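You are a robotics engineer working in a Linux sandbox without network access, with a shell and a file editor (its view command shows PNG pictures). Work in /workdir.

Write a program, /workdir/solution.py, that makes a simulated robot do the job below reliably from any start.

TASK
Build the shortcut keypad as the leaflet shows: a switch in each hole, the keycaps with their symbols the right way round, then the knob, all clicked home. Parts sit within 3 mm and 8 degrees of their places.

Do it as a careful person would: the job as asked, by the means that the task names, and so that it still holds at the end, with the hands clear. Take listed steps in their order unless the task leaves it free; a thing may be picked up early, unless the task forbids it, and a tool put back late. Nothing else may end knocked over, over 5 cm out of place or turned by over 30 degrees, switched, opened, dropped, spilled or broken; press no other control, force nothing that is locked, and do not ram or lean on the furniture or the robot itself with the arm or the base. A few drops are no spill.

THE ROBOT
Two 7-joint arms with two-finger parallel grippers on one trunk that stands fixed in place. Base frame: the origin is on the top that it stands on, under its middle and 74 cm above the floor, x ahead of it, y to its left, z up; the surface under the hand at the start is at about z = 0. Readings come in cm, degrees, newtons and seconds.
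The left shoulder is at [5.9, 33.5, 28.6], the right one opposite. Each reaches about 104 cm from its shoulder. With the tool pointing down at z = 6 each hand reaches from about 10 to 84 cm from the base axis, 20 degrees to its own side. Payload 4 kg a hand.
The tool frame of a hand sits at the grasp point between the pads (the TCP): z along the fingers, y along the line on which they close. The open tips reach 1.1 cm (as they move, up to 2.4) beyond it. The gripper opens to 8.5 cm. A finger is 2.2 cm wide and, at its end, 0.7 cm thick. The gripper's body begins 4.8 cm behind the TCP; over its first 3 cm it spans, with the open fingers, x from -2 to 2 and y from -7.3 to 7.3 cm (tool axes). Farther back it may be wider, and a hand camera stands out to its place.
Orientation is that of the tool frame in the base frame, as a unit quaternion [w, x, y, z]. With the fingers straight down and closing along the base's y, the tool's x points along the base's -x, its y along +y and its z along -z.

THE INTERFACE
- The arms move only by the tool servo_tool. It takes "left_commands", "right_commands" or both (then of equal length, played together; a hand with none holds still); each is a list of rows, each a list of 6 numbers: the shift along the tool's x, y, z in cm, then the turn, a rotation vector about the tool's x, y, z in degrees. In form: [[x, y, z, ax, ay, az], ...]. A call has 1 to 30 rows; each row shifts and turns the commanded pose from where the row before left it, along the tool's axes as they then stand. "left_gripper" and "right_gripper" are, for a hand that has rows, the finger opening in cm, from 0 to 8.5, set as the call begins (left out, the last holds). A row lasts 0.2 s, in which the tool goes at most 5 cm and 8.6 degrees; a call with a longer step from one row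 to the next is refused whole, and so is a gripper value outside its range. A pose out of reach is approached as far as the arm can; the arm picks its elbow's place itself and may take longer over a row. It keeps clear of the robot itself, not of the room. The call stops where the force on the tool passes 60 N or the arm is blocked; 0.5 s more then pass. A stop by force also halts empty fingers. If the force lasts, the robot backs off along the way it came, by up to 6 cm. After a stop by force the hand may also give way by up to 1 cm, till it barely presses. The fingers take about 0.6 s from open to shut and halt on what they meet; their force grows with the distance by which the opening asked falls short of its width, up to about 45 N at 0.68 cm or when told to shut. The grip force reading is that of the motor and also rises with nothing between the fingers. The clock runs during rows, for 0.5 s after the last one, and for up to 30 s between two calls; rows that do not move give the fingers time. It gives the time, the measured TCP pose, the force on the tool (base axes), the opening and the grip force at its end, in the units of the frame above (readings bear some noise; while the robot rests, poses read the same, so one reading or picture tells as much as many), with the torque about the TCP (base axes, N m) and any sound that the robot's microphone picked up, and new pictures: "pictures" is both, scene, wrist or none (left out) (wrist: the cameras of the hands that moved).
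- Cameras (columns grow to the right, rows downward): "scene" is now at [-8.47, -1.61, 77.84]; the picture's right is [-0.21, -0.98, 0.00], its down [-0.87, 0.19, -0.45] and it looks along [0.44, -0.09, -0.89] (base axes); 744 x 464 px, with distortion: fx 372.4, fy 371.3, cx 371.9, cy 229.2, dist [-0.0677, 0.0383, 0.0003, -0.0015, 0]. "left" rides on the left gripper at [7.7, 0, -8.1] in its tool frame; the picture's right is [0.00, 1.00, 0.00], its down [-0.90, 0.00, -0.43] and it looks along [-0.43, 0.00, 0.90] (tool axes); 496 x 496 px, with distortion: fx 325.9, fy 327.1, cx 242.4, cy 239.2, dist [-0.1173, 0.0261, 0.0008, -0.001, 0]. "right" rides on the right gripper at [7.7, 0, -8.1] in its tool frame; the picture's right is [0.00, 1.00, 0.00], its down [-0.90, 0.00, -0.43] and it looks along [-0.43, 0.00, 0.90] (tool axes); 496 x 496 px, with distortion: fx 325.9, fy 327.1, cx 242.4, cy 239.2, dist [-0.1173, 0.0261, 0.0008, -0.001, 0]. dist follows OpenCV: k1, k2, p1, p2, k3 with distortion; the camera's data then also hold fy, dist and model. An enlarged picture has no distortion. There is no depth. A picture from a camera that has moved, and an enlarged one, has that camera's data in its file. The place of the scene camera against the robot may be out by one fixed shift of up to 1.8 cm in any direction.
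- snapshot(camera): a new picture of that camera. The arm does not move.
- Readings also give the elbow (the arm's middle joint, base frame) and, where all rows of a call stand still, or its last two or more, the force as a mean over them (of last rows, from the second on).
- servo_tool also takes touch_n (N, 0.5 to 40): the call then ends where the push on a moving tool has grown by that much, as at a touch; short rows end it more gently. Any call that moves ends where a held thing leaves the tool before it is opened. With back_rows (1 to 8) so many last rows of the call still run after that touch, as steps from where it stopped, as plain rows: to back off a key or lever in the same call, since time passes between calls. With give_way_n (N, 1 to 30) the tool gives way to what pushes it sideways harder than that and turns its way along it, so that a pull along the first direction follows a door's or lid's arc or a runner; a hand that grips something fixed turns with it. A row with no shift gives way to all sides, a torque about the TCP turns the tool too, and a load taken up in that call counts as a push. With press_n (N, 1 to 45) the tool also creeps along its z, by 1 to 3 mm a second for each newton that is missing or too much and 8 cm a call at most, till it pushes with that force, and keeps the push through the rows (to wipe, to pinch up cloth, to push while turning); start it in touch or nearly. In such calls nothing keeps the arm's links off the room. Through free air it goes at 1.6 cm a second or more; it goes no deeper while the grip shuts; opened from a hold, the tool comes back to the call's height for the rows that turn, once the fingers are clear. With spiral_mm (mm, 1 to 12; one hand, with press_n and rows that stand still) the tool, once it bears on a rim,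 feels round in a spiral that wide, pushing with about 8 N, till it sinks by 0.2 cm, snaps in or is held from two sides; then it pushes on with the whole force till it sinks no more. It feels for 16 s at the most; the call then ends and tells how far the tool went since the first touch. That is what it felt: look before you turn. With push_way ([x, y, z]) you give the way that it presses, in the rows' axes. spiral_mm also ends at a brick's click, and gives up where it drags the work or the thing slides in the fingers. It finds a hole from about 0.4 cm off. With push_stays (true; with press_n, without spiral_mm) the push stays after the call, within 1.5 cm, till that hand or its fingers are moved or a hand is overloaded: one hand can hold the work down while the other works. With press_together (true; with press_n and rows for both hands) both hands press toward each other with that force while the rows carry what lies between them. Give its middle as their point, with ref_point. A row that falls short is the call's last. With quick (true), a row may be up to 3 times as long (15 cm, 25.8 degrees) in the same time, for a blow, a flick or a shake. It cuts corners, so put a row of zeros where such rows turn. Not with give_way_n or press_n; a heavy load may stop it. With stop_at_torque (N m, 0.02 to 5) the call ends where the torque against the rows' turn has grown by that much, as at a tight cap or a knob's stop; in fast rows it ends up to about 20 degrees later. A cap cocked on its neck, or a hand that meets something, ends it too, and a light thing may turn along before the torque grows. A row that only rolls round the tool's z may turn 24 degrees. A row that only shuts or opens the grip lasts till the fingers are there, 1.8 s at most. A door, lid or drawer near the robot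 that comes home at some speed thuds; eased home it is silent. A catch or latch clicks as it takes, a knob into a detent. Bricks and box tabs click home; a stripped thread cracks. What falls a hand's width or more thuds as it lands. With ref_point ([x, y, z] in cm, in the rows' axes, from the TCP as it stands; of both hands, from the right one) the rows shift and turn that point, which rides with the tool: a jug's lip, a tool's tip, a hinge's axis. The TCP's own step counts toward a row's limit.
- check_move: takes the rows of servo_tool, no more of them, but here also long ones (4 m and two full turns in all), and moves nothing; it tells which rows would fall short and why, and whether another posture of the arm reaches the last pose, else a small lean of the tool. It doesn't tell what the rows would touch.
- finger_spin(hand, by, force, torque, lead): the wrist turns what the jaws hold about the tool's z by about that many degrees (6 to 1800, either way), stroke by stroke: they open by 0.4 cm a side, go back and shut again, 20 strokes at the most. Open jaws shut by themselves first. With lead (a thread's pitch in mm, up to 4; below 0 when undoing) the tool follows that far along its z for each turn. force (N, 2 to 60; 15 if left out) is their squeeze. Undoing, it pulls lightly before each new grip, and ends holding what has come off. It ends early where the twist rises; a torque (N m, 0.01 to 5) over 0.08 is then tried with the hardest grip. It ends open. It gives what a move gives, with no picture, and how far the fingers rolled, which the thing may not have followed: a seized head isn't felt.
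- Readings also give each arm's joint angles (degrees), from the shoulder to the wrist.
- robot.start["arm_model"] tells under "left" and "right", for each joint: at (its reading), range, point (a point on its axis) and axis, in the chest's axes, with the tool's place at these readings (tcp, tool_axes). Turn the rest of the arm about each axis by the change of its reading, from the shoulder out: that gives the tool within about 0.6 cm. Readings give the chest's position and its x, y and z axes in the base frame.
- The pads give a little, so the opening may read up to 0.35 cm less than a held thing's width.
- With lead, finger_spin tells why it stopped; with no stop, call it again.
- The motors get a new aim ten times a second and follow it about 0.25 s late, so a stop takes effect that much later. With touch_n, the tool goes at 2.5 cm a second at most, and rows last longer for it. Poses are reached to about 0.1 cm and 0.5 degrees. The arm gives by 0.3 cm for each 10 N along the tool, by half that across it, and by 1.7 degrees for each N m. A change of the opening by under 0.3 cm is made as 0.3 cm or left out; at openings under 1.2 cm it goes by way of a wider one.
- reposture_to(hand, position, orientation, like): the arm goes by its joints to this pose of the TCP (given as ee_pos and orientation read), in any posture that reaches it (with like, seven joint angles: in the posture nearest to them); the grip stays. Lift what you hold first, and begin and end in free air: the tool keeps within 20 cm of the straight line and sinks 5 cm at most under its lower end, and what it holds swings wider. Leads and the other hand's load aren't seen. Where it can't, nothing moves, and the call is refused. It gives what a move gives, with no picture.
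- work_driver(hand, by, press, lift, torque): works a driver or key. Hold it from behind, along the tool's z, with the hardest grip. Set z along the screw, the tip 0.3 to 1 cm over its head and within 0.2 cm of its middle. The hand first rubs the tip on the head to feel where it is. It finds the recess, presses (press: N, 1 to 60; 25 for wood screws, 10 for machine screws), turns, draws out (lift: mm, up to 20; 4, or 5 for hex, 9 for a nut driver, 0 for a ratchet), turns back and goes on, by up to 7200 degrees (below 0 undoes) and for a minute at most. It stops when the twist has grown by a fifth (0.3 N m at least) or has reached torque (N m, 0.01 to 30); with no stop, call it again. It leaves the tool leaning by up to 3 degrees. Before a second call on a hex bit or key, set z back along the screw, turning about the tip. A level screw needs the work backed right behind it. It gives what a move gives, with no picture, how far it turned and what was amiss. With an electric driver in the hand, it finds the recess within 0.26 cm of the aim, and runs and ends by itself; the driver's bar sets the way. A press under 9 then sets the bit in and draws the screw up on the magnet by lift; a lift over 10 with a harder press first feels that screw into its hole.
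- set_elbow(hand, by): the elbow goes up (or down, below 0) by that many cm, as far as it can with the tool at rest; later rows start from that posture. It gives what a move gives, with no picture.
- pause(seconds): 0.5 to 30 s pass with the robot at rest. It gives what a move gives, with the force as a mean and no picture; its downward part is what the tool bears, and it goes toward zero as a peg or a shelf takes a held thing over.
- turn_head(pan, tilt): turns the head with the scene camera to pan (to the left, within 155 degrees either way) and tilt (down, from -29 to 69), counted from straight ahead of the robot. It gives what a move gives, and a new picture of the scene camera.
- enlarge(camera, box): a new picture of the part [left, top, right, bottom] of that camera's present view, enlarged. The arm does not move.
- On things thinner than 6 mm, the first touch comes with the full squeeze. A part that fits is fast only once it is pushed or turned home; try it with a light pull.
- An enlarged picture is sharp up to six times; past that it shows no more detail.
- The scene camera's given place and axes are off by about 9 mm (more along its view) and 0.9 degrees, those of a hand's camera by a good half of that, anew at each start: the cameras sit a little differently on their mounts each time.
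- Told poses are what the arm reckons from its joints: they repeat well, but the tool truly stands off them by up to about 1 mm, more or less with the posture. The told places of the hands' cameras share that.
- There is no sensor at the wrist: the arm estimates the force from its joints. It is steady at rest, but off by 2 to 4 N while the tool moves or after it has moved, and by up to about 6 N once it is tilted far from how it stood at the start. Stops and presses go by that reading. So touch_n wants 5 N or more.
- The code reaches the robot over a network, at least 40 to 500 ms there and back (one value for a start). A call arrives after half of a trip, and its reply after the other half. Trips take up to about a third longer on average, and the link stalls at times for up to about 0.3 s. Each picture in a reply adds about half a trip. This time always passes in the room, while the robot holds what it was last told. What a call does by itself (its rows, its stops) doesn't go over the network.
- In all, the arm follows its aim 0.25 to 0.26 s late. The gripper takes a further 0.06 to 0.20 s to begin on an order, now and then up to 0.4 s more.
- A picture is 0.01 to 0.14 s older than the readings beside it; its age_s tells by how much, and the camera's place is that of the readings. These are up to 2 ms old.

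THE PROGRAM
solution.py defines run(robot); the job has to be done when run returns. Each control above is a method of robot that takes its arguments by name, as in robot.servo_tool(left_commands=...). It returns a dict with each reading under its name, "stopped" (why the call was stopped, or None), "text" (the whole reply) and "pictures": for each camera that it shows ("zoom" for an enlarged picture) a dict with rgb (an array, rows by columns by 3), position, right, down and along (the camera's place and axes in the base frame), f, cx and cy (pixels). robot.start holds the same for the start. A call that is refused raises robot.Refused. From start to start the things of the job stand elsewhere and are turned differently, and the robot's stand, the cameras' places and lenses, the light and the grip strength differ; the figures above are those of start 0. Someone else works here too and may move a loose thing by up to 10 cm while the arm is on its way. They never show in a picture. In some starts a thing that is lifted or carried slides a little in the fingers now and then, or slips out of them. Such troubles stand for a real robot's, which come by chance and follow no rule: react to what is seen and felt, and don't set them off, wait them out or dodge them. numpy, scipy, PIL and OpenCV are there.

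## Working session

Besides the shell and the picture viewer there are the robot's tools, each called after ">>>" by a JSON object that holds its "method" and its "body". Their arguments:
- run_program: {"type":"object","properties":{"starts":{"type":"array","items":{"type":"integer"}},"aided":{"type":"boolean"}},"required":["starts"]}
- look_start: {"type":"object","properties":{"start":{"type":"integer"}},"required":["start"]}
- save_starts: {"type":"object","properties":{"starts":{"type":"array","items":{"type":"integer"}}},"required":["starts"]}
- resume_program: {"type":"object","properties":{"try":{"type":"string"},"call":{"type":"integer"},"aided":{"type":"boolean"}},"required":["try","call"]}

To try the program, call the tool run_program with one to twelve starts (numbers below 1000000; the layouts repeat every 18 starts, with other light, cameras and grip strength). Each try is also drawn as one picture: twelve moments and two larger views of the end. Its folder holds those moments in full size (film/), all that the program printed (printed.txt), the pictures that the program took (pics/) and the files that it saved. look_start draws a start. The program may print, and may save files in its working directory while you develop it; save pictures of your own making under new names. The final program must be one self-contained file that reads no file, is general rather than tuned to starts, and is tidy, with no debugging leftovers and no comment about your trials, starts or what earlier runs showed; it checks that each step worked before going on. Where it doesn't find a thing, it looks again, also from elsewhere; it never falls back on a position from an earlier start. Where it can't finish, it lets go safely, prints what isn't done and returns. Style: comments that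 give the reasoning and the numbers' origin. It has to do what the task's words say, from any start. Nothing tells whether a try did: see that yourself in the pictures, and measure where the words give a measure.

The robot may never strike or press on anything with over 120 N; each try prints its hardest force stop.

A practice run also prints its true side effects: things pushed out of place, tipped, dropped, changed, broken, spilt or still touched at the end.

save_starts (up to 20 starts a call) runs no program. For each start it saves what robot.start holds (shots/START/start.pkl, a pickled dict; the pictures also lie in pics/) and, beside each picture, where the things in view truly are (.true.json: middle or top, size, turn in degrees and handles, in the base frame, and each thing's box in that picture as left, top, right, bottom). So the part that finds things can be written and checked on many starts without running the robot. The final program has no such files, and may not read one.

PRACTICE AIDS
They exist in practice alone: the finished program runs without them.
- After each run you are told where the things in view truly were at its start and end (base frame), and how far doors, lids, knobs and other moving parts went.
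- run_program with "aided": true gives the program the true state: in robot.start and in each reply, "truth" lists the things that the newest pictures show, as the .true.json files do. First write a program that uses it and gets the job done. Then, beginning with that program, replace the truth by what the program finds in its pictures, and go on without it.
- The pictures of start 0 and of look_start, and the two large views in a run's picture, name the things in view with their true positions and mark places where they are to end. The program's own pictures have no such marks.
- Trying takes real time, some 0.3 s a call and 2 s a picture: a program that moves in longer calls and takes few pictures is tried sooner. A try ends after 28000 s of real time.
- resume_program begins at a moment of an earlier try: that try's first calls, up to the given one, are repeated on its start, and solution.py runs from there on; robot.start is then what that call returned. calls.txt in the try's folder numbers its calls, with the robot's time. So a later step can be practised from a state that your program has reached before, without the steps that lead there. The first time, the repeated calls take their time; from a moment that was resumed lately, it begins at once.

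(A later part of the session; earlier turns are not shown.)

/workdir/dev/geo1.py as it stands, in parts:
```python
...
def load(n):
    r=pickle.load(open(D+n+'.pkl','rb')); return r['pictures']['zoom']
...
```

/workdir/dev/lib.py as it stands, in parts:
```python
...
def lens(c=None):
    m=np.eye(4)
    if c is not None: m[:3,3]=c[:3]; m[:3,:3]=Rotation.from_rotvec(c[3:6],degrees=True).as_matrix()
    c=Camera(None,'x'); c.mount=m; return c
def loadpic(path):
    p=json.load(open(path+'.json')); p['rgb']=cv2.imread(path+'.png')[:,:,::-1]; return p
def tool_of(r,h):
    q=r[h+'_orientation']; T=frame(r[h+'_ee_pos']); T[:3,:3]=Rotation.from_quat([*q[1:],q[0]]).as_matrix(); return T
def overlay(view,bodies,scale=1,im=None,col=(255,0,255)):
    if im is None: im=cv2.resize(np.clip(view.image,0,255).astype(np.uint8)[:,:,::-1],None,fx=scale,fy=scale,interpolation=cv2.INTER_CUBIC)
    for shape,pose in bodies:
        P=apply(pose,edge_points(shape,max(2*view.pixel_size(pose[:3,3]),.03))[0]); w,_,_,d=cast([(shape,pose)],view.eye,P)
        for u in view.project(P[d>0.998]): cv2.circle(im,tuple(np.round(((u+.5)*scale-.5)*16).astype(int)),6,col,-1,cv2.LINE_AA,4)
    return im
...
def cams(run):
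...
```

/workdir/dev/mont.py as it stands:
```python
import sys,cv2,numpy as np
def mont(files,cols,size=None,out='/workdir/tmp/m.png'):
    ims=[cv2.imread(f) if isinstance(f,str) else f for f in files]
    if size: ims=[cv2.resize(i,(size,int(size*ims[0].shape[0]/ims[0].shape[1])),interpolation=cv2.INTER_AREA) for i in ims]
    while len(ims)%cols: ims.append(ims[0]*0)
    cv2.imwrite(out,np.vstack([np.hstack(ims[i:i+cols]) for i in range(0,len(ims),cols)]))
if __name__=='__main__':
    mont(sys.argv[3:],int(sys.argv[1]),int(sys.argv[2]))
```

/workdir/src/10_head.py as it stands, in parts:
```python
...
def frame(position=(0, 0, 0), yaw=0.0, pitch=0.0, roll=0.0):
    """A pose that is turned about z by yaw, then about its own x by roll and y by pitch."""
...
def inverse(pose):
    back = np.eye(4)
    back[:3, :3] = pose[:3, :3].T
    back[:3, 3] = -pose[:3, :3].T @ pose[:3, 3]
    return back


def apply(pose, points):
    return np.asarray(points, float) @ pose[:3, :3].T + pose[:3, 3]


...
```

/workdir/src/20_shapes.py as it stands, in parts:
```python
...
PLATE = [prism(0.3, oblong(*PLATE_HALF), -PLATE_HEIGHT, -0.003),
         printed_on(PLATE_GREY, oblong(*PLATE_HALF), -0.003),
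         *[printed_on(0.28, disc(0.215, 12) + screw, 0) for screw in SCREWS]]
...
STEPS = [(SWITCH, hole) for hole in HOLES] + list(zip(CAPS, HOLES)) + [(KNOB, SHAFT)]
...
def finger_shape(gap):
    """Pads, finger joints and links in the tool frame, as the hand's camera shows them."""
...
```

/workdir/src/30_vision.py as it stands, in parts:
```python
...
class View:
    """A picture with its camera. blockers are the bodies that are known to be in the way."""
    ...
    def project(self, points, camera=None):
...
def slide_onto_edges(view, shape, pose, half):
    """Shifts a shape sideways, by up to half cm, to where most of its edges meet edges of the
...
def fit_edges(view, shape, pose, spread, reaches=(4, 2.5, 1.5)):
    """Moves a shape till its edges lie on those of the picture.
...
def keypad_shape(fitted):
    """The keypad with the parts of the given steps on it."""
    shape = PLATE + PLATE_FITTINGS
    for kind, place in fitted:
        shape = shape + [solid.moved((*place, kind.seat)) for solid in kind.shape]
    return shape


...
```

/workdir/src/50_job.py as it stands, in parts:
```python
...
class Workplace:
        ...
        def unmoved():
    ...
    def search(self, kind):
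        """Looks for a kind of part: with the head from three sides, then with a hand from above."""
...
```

```bash
cd /workdir; cat > dev/story.py <<'EOF'
import sys,re
# one line per step: what happened
for run in sys.argv[1:]:
    L=open(run+'/log.txt').read().splitlines(); print('##',run,L[-1][:60]); out=[]
    for l in L+['0 === step end']:
        if '=== step' in l:
            if len(out)>1 and any(not o.startswith(('home','ok')) for o in out[1:]): print(' '.join(out)[:900])
            out=['['+' '.join(l.split()[3:5])+']']; seen=False
        elif m:=re.search(r'INJECT (\w+) .*?\[(.*?)\]',l): out.append(m[1].upper()+'('+','.join(m[2].split()[:2])+')')
        elif m:=re.search(r'STRAY \((.*?)\|(.*?)\) (\S+)',l): out.append('stray(z%s s%s)'%(m[1].split()[2],m[3]))
        elif m:=re.search(r' plan (\w)\w+ .*?\((.*?)\|(.*?)\).* (home|aside|pinch \S+) \d+',l):
            if seen or 'pinch' in m[4] and out[-1].startswith('stray'): out.append(m[4].replace(' ','')+('' if abs(float(m[3].split()[1]))<5 else '/%d'%float(m[3].split()[1])))
            seen=False
        elif '  seen' in l: seen=True
        elif m:=re.search(r"TROUBLE Trouble\(.(.*).\)",l):
            seen=False
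            if m[1]!='injected': out.append('!'+m[1].replace('the ','')[:42]+'!')
        elif 'survey' in l and out: out.append('survey')
        elif m:=re.search(r'felt \[(.*?)\]',l): out.append('spiral'+m[1].split()[2])
        elif re.search('CRASH|Error|wide|keypad found|heard (?!snap)|unmoved.*None',l): out.append('<'+' '.join(l.split()[1:4])+'>')
EOF
python dev/story.py runs/017_start*
```

```text
## runs/017_start1  2193  END cpu 446.860540095
[2 switch] home DROP(-7.,-0.9) stray(z0.04 s0.88) pinch1.67 home
[4 switch] home DROP(-5.1,-2.8) stray(z1.52 s0.9) pinch1.65 home
[6 switch] home DROP(1.8,-2.4) stray(z1.62 s0.89) pinch1.69 home
[7 switch] home DROP(6.7,-2.1) home
[8 switch] aside/99 home DROP(-7.,-1.9) stray(z2.29 s0.89) pinch1.61/78 aside/79 home
[9 red] home DROP(4.5,1.5) stray(z3.06 s0.88) pinch1.83/149 aside/-179 aside/95 home
[10 green] aside home DROP(1.3,-1.) survey survey survey !green keycap is not to be found! survey survey survey !green keycap is not to be found! survey survey survey !green keycap is not to be found! survey survey survey !green keycap is not to be found! survey survey survey !green keycap is not to be found!
## runs/017_start4  2034  END cpu 239.34825889
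[2 switch] home DROP(-3.6,-3.2) home
[4 switch] home DROP(3.2,0.) stray(z1.65 s0.92) pinch1.63 home
[6 switch] home DROP(-6.1,-2.9) stray(z1.59 s0.85) pinch1.72 home
[7 switch] home DROP(3.9,4.9) home
[8 switch] survey home DROP(-3.6,0.3) pinch1.68/98 aside/100 home
[9 red] home DROP(2.2,-0.9) stray(z3.21 s0.79) pinch1.99/170 !fingers did not get red keycap! stray(z2.96 s0.85) pinch1.96/178 aside/179 aside/96 home
[10 green] home DROP(-0.8,-3.2) stray(z1.70 s0.9) pinch1.95 home
[11 yellow] home DROP(6.4,-1.7) stray(z0.10 s0.91) pinch1.96 home
[12 black] home DROP(4.5,-1.4) stray(z0.83 s0.92) pinch1.46/94 aside/94 home
[13 blue] home DROP(7.4,4.4) stray(z1.55 s0.94) pinch1.97 home
[14 white] home DROP(2.,2.2) stray(z3.68 s0.92) pinch1.93 home
[15 orange] home DROP(-1.9,3.8) aside/-179 pinch1.56/95 pinch1.43/95 pinch1.43/95 pinch1.45/96 pinch1.46/96 pinch1.41/94 pinch1.45/96 pinch1.42/94 pinch1.44/95
## runs/017_start7  2095  END cpu 354.952509955
[2 switch] home DROP(-6.1,-1.8) home
[4 switch] home DROP(0.3,-4.3) home
[6 switch] home DROP(0.4,3.1) home
[7 switch] home DROP(2.5,2.) home
[8 switch] survey !there is no way to grip switch and take it! survey !there is no way to grip switch and take it! survey !there is no way to grip switch and take it! survey !there is no way to grip switch and take it! survey !there is no way to grip switch and take it! survey !there is no way to grip switch and take it! survey !there is no way to grip switch and take it! survey !there is no way to grip switch and take it! survey !there is no way to grip switch and take it! survey !there is no way to grip switch and take it! survey !there is no way to grip switch and take it! survey !there is no way to grip switch and take it!
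## runs/017_start8  2813  END cpu 442.599311665
[0 switch] home spiral0.07 <keypad found (18.25>
[2 switch] home DROP(2.2,4.9) home
[4 switch] home DROP(2.4,4.8) home
[5 switch] home spiral0.04
[6 switch] home DROP(7.1,4.7) aside/99 home spiral-0. <keypad found (17.44>
[7 switch] pinch1.72/102 aside/99 !switch does not lie as expected! survey survey survey !there is no way to grip switch and take it! survey survey survey !there is no way to grip switch and take it! survey survey survey !there is no way to grip switch and take it! survey survey survey !there is no way to grip switch and take it! survey survey survey !there is no way to grip switch and take it! survey survey survey !there is no way to grip switch and take it! survey survey survey !there is no way to grip switch and take it! survey survey survey !there is no way to grip switch and take it! survey survey survey !there is no way to grip switch and take it!
```

```bash
cd /workdir && grep -A14 "INJECT drop green" runs/017_start1/log.txt | cut -c1-200; grep "stray?" runs/017_start1/log.txt | tail -12 | cut -c1-200; echo; grep -A60 "INJECT drop orange" runs/017_start4/log.txt | grep -E "plan|seen|check|survey" | cut -c1-260 | head -20
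```

```text
 1108  INJECT drop green keycap [ 1.3 -1.   0. ] [-1.4 -0.4]
 1111  TROUBLE Trouble('injected')
 1116    keypad fit (43.65 -5.23 1.59 | -2.8 -0.0 -0.0) 1.0 0.67
 1116    home? green keycap [0.   0.01 0.1 ] -177.6 (1.0, 0.67, [-0.09, -0.07, 0.04, -0.02])
 1117~    stray? [39.9 -3.6  3.3] []
 1122~    stray? [43.4 -5.   2.4] [([43.0, -5.0, 2.3], 98, 0.65, (0.67, 0.45, [0.81, 0.81, 0.81, 0.81]))]
 1122~    stray? [53.7 -2.9  0.8] []
 1122~    stray? [47.5 -3.9  2.9] []
 1125~   travel right (43.82 -1.73 13.59 | 87.2 -180.0 -0.0) 1 [19.5, 34.3, -26.6, 99.4, 18.8, 50.9, -56.6]
 1129    keypad fit (43.66 -5.27 1.59 | -2.8 -0.0 -0.0) 1.0 0.64
 1129    home? green keycap [-0.02  0.    0.1 ] -2.3 (1.0, 0.36, [0.24, 0.16, 0.17, 0.15])
 1130~    stray? [54.3 -3.   0.8] []
 1130~    stray? [39.4 -3.9  2.9] []
 1136~    stray? [43.1 -5.5  2.4] [([42.7, -5.3, 2.5], 113, 0.54, (0.53, 0.3, [0.79, 0.79, 0.79, 0.79]))]
 1139~   travel right (43.49 -8.76 13.59 | -92.8 180.0 0.0) 1 [38.3, 34.5, -1.7, 92.1, 1.4, 53.3, -133.4]
 1826~    stray? [43.  -4.9  2.4] [([42.8, -5.2, 2.5], 140, 0.59, (0.58, 0.38, [0.8, 0.8, 0.8, 0.8]))]
 1984~    stray? [54.1 -3.3  0.8] []
 1984~    stray? [39.4 -4.   3.4] []
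 1989~    stray? [43.  -5.2  2.4] [([42.8, -5.3, 2.5], 143, 0.51, (0.52, 0.3, [0.71, 0.71, 0.71, 0.71]))]
 2000~    stray? [54.1 -2.9  0.8] []
 2000~    stray? [39.5 -3.3  3.1] []
 2005~    stray? [42.8 -4.8  2.4] [([42.5, -5.1, 2.5], 116, 0.64, (0.6, 0.47, [0.85, 0.85, 0.85, 0.85]))]
 2016~    stray? [54.2 -3.3  0.8] []
 2021~    stray? [42.7 -5.1  2.4] [([42.6, -5.1, 2.4], 116, 0.57, (0.59, 0.36, [0.75, 0.75, 0.75, 0.75]))]
 2021~    stray? [39.2 -3.8  2.4] []
 2029~    stray? [39.7 -3.7  3.5] []
 2034~    stray? [43.  -4.9  2.4] [([42.8, -5.2, 2.5], 133, 0.59, (0.56, 0.43, [0.77, 0.77, 0.77, 0.77]))]

 1722  plan right orange keycap (18.36 -0.59 1.28 | 32.9 -179.4 0.5) grip (19.15 -0.07 2.62 | -147.1 140.0 0.0) to (33.31 -19.59 1.85 | -65.0 -130.0 0.0) aside 284
 1725    seen [('ora', [18.3, -0.6], 0.92)] [(0.83, 0.93, [0.99])]
 1726  plan right orange keycap (18.32 -0.61 1.33 | 32.6 -179.6 0.4) grip (19.12 -0.10 2.68 | -147.4 140.0 0.0) to (33.31 -19.60 1.85 | -65.0 -130.0 0.0) aside 281
 1760  plan right orange keycap (32.52 -18.48 0.96 | 108.6 95.7 1.9) grip (32.32 -17.89 2.64 | -165.0 -180.0 0.0) to (26.48 0.18 2.64 | -165.0 180.0 0.0) pinch 1.52 457
 1764    seen [('ora', [32.4, -17.9], 0.88)] [(0.71, 0.94, [0.98])]
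 1766  plan right orange keycap (32.59 -18.47 0.98 | 109.9 95.6 -0.2) grip (32.38 -17.89 2.65 | -165.0 -180.0 0.0) to (26.48 0.18 2.62 | -165.0 180.0 0.0) pinch 1.56 467
```

```bash
cd /workdir && grep -A40 "=== step 8" runs/017_start7/log.txt | cut -c1-330 | head -12; grep -E "INJECT|home\?" runs/017_start7/log.txt | cut -c1-120; echo; grep -A150 "=== step 7" runs/017_start8/log.txt | grep -E "plan |seen|TROUBLE|gripped" | cut -c1-230 | head; grep -B3 -A3 felt runs/017_start8/log.txt | grep -E "hover|touch|felt"; grep "held \[" runs/017_start8/log.txt | head -4; grep calibrate runs/017_start8/log.txt
```

```text
  898  === step 8 switch
  899~   travel left (45.00 43.00 38.00 | 180.0 180.0 0.0) 1 [51.3, 49.1, -19.8, 77.9, 17.8, 55.7, 22.4]
  928  survey [('yel', [59, 0], 0.91, 0), ('red', [71, -11], 0.92, 0), ('whi', [62, -8], 0.89, 0), ('gre', [59, -25], 0.91, 0), ('ora', [52, -6], 0.93, 0), ('kno', [46, -11], 0.95, 0), ('bla', [41, -4], 0.93, 0), ('tea', [49, 7], 0.9, 0), ('blu', [42, -8], 0.92, 0), ('pur', [45, -25], 0.94, 0), ('swi', [12, -29], 0.82, 137)]
  930     check left [[12, -29, 9, 167, 180], [13, -29, 7, 167, 140], [13, -29, 3, 167, 140], [13, -29, 7, 167, 140], [23, -17, 6, 173, 230], [23, -17, 2, 173, 230]] row 3, 4, 5, 6, 8 (row 3: the arm would meet the robot's body; short by 5.0 cm and 1.0 degrees; another posture of the arm
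  931     check left [[34, -17, 9, 173, 180], [12, -29, 9, 167, 180], [13, -29, 7, 167, 140], [13, -29, 3, 167, 140], [13, -29, 7, 167, 140], [23, -17, 6, 173, 230], [23, -17, 2, 173, 230]] row 3, 4, 5, 6 (row 3: the arm would meet the robot's body; short by 3.1 cm and 1.0 degrees; another posture of the arm re
  931     check left [[34, -17, 9, 180, 180], [34, -17, 9, 167, 180], [12, -29, 9, 167, 180], [13, -29, 7, 167, 140], [13, -29, 3, 167, 140], [13, -29, 7, 167, 140], [23, -17, 6, 173, 230], [23, -17, 2, 173, 230]] row 4, 5, 6, 7 (row 4: the arm would meet the robot's body; short by 3.1 cm and 0.0 degrees; another posture of the 
  932     check left [[45, 43, 38, 180, 180], [12, -29, 33, 167, 180], [12, -29, 9, 167, 180], [13, -29, 7, 167, 140], [13, -29, 3, 167, 140], [13, -29, 7, 167, 140], [23, -17, 6, 173, 230], [23, -17, 2, 173, 230]] row 3, 4, 5, 6, 7, 8 (row 3: the arm would meet the other arm; short by 5.9 cm and 1.0 degrees; another posture of 
  933     check left [[12, -29, 9, 167, 180], [13, -29, 7, 167, 140], [13, -29, 3, 167, 140], [13, -29, 7, 167, 140], [23, -11, 6, 173, 230], [23, -11, 2, 173, 230]] row 3, 4, 5, 6, 8 (row 3: the arm would meet the robot's body; short by 5.0 cm and 1.0 degrees; another posture of the arm
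  934     check left [[34, -17, 9, 173, 180], [12, -29, 9, 167, 180], [13, -29, 7, 167, 140], [13, -29, 3, 167, 140], [13, -29, 7, 167, 140], [23, -11, 6, 173, 230], [23, -11, 2, 173, 230]] row 3, 4, 5, 6 (row 3: the arm would meet the robot's body; short by 3.1 cm and 1.0 degrees; another posture of the arm re
  934     check left [[34, -17, 9, 180, 180], [34, -17, 9, 167, 180], [12, -29, 9, 167, 180], [13, -29, 7, 167, 140], [13, -29, 3, 167, 140], [13, -29, 7, 167, 140], [23, -11, 6, 173, 230], [23, -11, 2, 173, 230]] row 4, 5, 6, 7 (row 4: the arm would meet the robot's body; short by 3.1 cm and 0.0 degrees; another posture of the 
  935     check left [[45, 43, 38, 180, 180], [12, -29, 33, 167, 180], [12, -29, 9, 167, 180], [13, -29, 7, 167, 140], [13, -29, 3, 167, 140], [13, -29, 7, 167, 140], [23, -11, 6, 173, 230], [23, -11, 2, 173, 230]] row 3, 4, 5, 6, 7, 8 (row 3: the arm would meet the other arm; short by 5.9 cm and 1.0 degrees; another posture of 
  936     check left [[12, -29, 9, 167, 180], [13, -29, 7, 167, 140], [13, -29, 3, 167, 140], [13, -29, 7, 167, 140], [26, -29, 6, 173, 230], [26, -29, 2, 173, 230]] row 3, 4, 5, 6, 8, 9 (row 3: the arm would meet the robot's body; short by 5.0 cm and 1.0 degrees; no clear posture reache
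  199    home? switch [0.05 0.   0.1 ] 0.2 (1.0, 0.93, [0.92])
  246    home? switch [0.03 0.01 0.1 ] -0.2 (1.0, 1.0, [0.95])
  275  INJECT drop switch [-6.1 -1.8  0. ] [-0.1 -0.3]
  284    home? switch [ 0.  -0.   0.1] -0.0 (1.0, 0.0, [0.05])
  298    home? switch [0.02 0.07 0.1 ] 0.2 (1.0, 0.34, [0.17])
  314    home? switch [0.  0.  0.1] 0.0 (1.0, 0.0, [-0.24])
  338    home? switch [ 0.14 -0.02  0.1 ] -0.1 (1.0, 0.41, [0.16])
  353    home? switch [-0.14  0.07  0.1 ] -0.3 (1.0, 0.43, [0.24])
  399    home? switch [-0.02  0.01  0.1 ] -0.1 (1.0, 1.0, [0.92])
  437    home? switch [-0.    0.02  0.1 ] 0.0 (1.0, 1.0, [0.92])
  465  INJECT drop switch [ 0.3 -4.3 -0. ] [-0.8 -0.4]
  472    home? switch [-0.11  0.03  0.1 ] -0.0 (1.0, 0.4, [0.25])
  483    home? switch [-0.07  0.07  0.1 ] -1.5 (1.0, 0.25, [0.18])
  494    home? switch [0.   0.07 0.1 ] 1.0 (1.0, 0.34, [-0.06])
  509    home? switch [0.  0.  0.1] -0.0 (1.0, 0.0, [0.14])
  523    home? switch [ 0.  -0.   0.1] -0.0 (1.0, 0.0, [-0.39])
  561    home? switch [-0.04  0.01  0.1 ] -0.3 (1.0, 1.0, [0.94])
  603    home? switch [ 0.01 -0.02  0.1 ] 0.3 (1.0, 0.94, [0.88])
  629  INJECT drop switch [0.4 3.1 0. ] [0.  0.6]
  637    home? switch [0.13 0.06 0.1 ] 0.1 (1.0, 0.32, [0.27])
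  651    home? switch [-0.   0.   0.1] 0.0 (1.0, 0.0, [-0.25])
  664    home? switch [-0.02  0.15  0.1 ] 0.9 (1.0, 0.39, [-0.32])
  677    home? switch [-0.   0.   0.1] 0.0 (1.0, 0.0, [-0.17])
  692    home? switch [-0.03  0.05  0.1 ] -0.2 (1.0, 0.41, [0.14])
  735    home? switch [-0.01  0.02  0.1 ] 0.4 (1.0, 1.0, [0.93])
  766  INJECT drop switch [2.5 2.  0. ] [0.6 0.8]
  774    home? switch [-0.01  0.07  0.1 ] -1.1 (1.0, 0.33, [0.07])
  788    home? switch [0.  0.  0.1] -0.0 (1.0, 0.0, [-0.27])
  803    home? switch [0.06 0.18 0.1 ] -1.1 (1.0, 0.72, [-0.44])
  821    home? switch [ 0.  -0.   0.1] -0.0 (1.0, 0.0, [0.11])
  841    home? switch [-0.13  0.01  0.1 ] -0.2 (1.0, 0.41, [0.19])
  886    home? switch [-0.01  0.02  0.1 ] -0.1 (1.0, 0.98, [0.92])

  986  plan left switch (8.58 1.67 0.87 | -88.4 99.7 -0.6) grip (8.60 0.96 2.49 | -180.0 -180.0 0.0) to (27.28 -5.87 2.50 | -180.0 180.0 0.0) pinch 1.67 501
  992    seen [('swi', [8.6, 1.2], 0.92)] [(0.83, 0.96, [0.97])]
 1007  plan left switch (8.56 1.92 0.92 | -86.2 102.3 -0.1) grip (8.61 1.23 2.49 | -180.0 -180.0 0.0) to (27.28 -5.85 2.47 | -180.0 180.0 0.0) pinch 1.72 516
 1017    gripped (8.63 1.25 2.44 | -180.0 -180.0 -0.1) 1.51 19.7 [1.8, 1.1, -3.1]
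 1034  plan left switch (27.07 -5.19 0.88 | -90.3 101.5 -0.2) grip (27.06 -6.89 2.62 | 89.7 140.0 0.0) to (30.86 1.88 1.83 | 71.8 -130.0 0.0) aside 209
 1039    seen [('ora', [31.0, -16.0], 0.89), ('kno', [37.8, -8.1], 0.95), ('bla', [31.3, -10.0], 0.94), ('swi', [27.1, -6.0], 0.82)] [(0.74, 0.79, [0.94])]
 1041  plan left switch (27.08 -5.23 0.86 | -90.5 99.7 -0.8) grip (27.06 -6.93 2.60 | 89.5 140.0 0.0) to (30.86 1.87 1.81 | 71.8 -130.0 0.0) aside 209
  209    touch [ 0.06 -0.02  0.48] [-0.1 -0.3  0. ] [1.4, 1.7, -0.3]
  227    felt [-0.02  0.6   0.07] False 1.44
  609    hover [-0.    0.03  0.75] [ 0.2  0.3 -0.4]
  612    touch [-0.02  0.02  0.45] [ 0.2  0.3 -0.4] [1.9, 0.7, 1.4]
  648    felt [0.01 0.18 0.04] False 1.44
  833    hover [0.01 0.02 0.73] [0.2 0.2 0.2]
  836    touch [0.03 0.04 0.41] [0.2 0.1 0.2] [1.5, 1.2, 0.9]
  874    felt [-0.85 -0.1  -0.  ] False 1.44
  193    held [0.007 0.125 2.925] [-90.2   0.4  -0.1] moved [-0.03  0.04  0.04] 0.89 1.44
  265    held [-0.079  0.097  2.903] [-90.1  -0.2   0.3] moved [ 0.    0.15 -0.01] 0.89 1.44
  400    held [-0.076  0.094  2.923] [-90.1  -0.    0.3] moved [-0.04  0.1   0.01] 0.89 1.44
  440    held [-0.104  0.153  2.938] [-0.5 -0.9 -0.4] moved [-0.05  0.19  0.02] 0.9 1.44
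   88  calibrate left 5 [-0.115  0.059 -0.508  0.249  0.141 -0.392  0.065  0.002 -0.151] rms px 0.17 [1.05 1.   0.95] 0.05 1.0 [167. 177. 190. 185. 179.]
  131  calibrate right 5 [-0.024 -0.004  0.024 -0.281  0.829 -0.052 -0.078 -0.303  0.602] rms px 0.45 [1.07 1.   0.93] 0.06 0.97 [204. 178. 206. 208. 198.]
  138  calibrate scene 1 [ 0.733 -0.473  1.791 -1.728  0.097 -1.077  0.     0.    -0.009] rms px 0.77 [1.05 1.   0.95] 0.0 0.98 [206.]
```

```bash
cd /workdir && grep -E "held \[|hover|touch \[|felt|home\?.*\[0.9|=== step" runs/017_start8/log.txt | cut -c7-130 | head -60; grep -B1 hover runs/017_start8/log.txt | grep -v hover | head -0; grep -A1 "held \[" runs/017_start8/log.txt | grep keypad | cut -c7-80
```

```text
 === step 0 switch
   held [0.007 0.125 2.925] [-90.2   0.4  -0.1] moved [-0.03  0.04  0.04] 0.89 1.44
   hover [0.04 0.02 0.86] [-0.1 -0.3  0. ]
   touch [ 0.06 -0.02  0.48] [-0.1 -0.3  0. ] [1.4, 1.7, -0.3]
   felt [-0.02  0.6   0.07] False 1.44
   home? switch [ 0.01 -0.01  0.1 ] 0.6 (1.0, 0.96, [0.94])
 === step 1 switch
   held [-0.079  0.097  2.903] [-90.1  -0.2   0.3] moved [ 0.    0.15 -0.01] 0.89 1.44
   hover [ 0.   -0.03  0.78] [ 0.3 -0.1  0.2]
   touch [0.03 0.01 0.11] [ 0.3 -0.1  0.2] [1.1, 3.8, -1.0]
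   home? switch [ 0.01 -0.02  0.1 ] -0.2 (1.0, 0.9, [0.95])
 === step 2 switch
   held [-0.076  0.094  2.923] [-90.1  -0.    0.3] moved [-0.04  0.1   0.01] 0.89 1.44
   hover [ 0.04 -0.    0.69] [-0.3 -0.3  0. ]
   touch [0.09 0.06 0.09] [-0.3 -0.3  0. ] [0.0, 1.6, -1.4]
   home? switch [-0.01 -0.01  0.1 ] -0.1 (1.0, 0.97, [0.94])
 === step 3 switch
   held [-0.104  0.153  2.938] [-0.5 -0.9 -0.4] moved [-0.05  0.19  0.02] 0.9 1.44
   hover [-0.03  0.01  0.7 ] [-0.4 -0.4  0. ]
   touch [-0.03 -0.01  0.13] [-0.3 -0.3  0.1] [1.3, 1.9, -0.6]
   home? switch [-0.01 -0.01  0.1 ] 0.1 (1.0, 0.99, [0.95])
 === step 4 switch
   held [-0.059  0.     2.94 ] [-179.8   -0.3   -0. ] moved [-0.09  0.08  0.03] 0.85 1.44
   hover [-0.01 -0.03  0.7 ] [-0.1  0.4  0.3]
   touch [-0.03 -0.09  0.05] [-0.1  0.4  0.3] [1.1, -1.3, -0.4]
   home? switch [-0.01  0.01  0.1 ] -0.0 (1.0, 0.9, [0.93])
 === step 5 switch
   held [-0.163  0.007  2.935] [90.2 -0.3 -0.2] moved [-0.13  0.01  0.02] 0.82 1.44
   hover [-0.    0.03  0.75] [ 0.2  0.3 -0.4]
   touch [-0.02  0.02  0.45] [ 0.2  0.3 -0.4] [1.9, 0.7, 1.4]
   felt [0.01 0.18 0.04] False 1.44
   home? switch [0.  0.  0.1] 0.4 (1.0, 0.92, [0.93])
 === step 6 switch
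   held [-0.114  0.012  2.98 ] [-179.9    0.1    0.2] moved [-0.08  0.11  0.05] 0.87 1.44
   hover [0.01 0.02 0.73] [0.2 0.2 0.2]
   touch [0.03 0.04 0.41] [0.2 0.1 0.2] [1.5, 1.2, 0.9]
   felt [-0.85 -0.1  -0.  ] False 1.44
   home? switch [-0.02 -0.    0.1 ] -0.1 (1.0, 0.83, [0.94])
 === step 7 switch
   keypad fit (18.27 -5.87 1.61 | 72.6 -0.0 0.0) 0.7 0.8
   keypad fit (18.26 -5.41 1.61 | 72.1 -0.0 -0.0) 0.84 0.86
   keypad fit (18.25 -5.43 1.62 | 72.1 0.0 -0.0) 0.99 0.87
   keypad fit (18.26 -5.43 1.59 | 72.2 -0.0 0.0) 0.99 0.88
   keypad fit (18.22 -5.68 1.64 | 72.3 -0.0 -0.0) 0.81 0.78
   keypad fit (18.19 -5.68 1.65 | 72.1 0.0 0.0) 0.94 0.85
   keypad fit (18.32 -5.25 1.63 | 71.7 0.0 0.0) 0.74 0.68
```

```bash
cd /workdir && cat > dev/kset.py <<'EOF'
exec(open('dev/lib.py').read())
def piclist(run): return [f[:-5] for f in sorted(glob.glob(run+'/pics/*.json'),key=lambda f:int(os.path.basename(f).split('_')[0])) if 'true' not in f and '/000' not in f]
def kset(run):
    """the keypad views taken while lining up"""
    C=cams(run); st=int(run.split('start')[1]); s=pickle.load(open(f'shots/{st%18}/start.pkl','rb')); pics=piclist(run)
    z=[i for i,f in enumerate(pics) if 'zoom' in f and json.load(open(f+'.json'))['position'][2]<50]
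    L=open(run+'/log.txt').read().splitlines(); out=[]; k=0
    for j,l in enumerate(L):
        if '=== step' in l: n=int(l.split()[3])
        if m:=re.search(r' held \[(.*?)\] \[(.*?)\] moved \[(.*?)\] (\S+) (\S+)',l):
            i=z[k]; k+=1; f=re.search(r'keypad fit \((.*?)\|(.*?)\) (\S+)',' '.join(L[j+1:j+3]))
            if not f: continue
            h=pics[i+1].split('_')[-1]; v=View(loadpic(pics[i+1]),C[h])
            tool=v.told@inverse(View(s['pictures'][h],lens()).told)@tool_of(s,h); v.blockers=[(finger_shape(float(m[5])),tool)]
            a=np.array(m[2].split(),float); held=frame(np.array(m[1].split(),float))@frame(pitch=180)@frame((0,0,0),*a)
            t=re.search(r' touch \[(.*?)\]',' '.join(L[j+1:j+14]))
            out.append(dict(view=v,K=frame(np.array(f[1].split(),float),float(f[2].split()[0])),sup=float(f[3]),n=n,tool=tool,held=held,path=pics[i+1],touch=np.array(t[1].split(),float) if t else None,hand=h,run=run))
    return out
EOF
cat > tmp/t.py <<'EOF'
exec(open('dev/kset.py').read())
S=kset('runs/017_start8'); ims=[]
for e in (S[0],S[4],S[5],S[6]):
    v=e['view']; v.image=v.image*1.3; im=overlay(v,[(PLATE,e['K'])],1); g=f'tmp/h{len(ims)}.png'; cv2.imwrite(g,im); ims.append(g); print(e['path'],e['sup'])
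os.system('python dev/mont.py 2 600 '+' '.join(ims))
EOF
python tmp/t.py
```

```text
runs/017_start8/pics/106_left 0.7
runs/017_start8/pics/306_right 0.81
runs/017_start8/pics/335_right 0.94
runs/017_start8/pics/466_right 0.74
```

View /workdir/tmp/m.png

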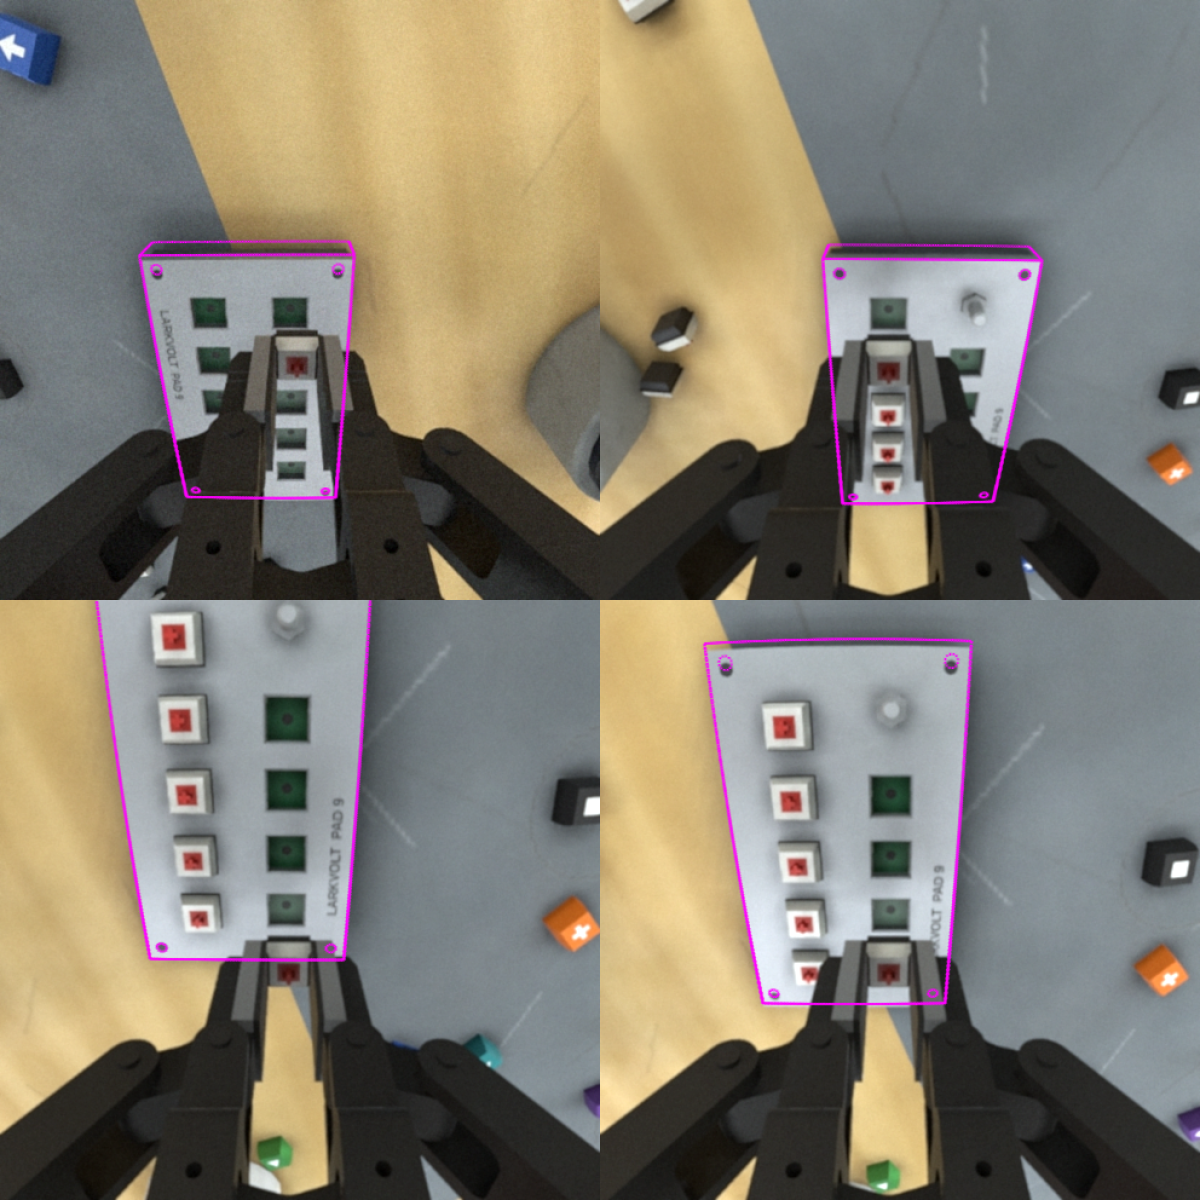

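```bash
cd /workdir && cat > tmp/t.py <<'EOF'
exec(open('dev/kset.py').read())
S=kset('runs/017_start8'); ims=[]
for e in (S[0],S[6],S[1]):
    v=e['view']; sh=keypad_shape(STEPS[:e['n']])
    K=slide_onto_edges(v,sh,e['K'],.5); K,s=fit_edges(v,sh,K,(.3,.3,.1,2,0,0),(3,1.5)); print((inverse(e['K'])@K)[:3,3].round(2),s,apply(inverse(K),v.eye).round(1))
    v.image=v.image*1.4; end=np.sign(apply(inverse(K),v.eye)[0])
    for y in (-3.5,3.5):
        im=overlay(v,[(sh,K)],8); c=(v.project(apply(K,(end*6.8,y,0)))*8).astype(int); g=f'tmp/h{len(ims)}.png'; cv2.imwrite(g,im[max(c[1]-200,0):c[1]+200,c[0]-200:c[0]+200]); ims.append(g)
os.system('python dev/mont.py 3 400 '+' '.join(ims[::2]+ims[1::2]))
EOF
python tmp/t.py
```

```text
[ 0.21  0.01 -0.02] 0.7585551330798479 [-12.8   1.8  14.3]
[-0.19 -0.   -0.01] 0.8499550763701708 [ 5.5 -1.6 13.9]
[-0.    0.01 -0.  ] 0.7552155771905424 [-10.2   1.7  14.4]
```

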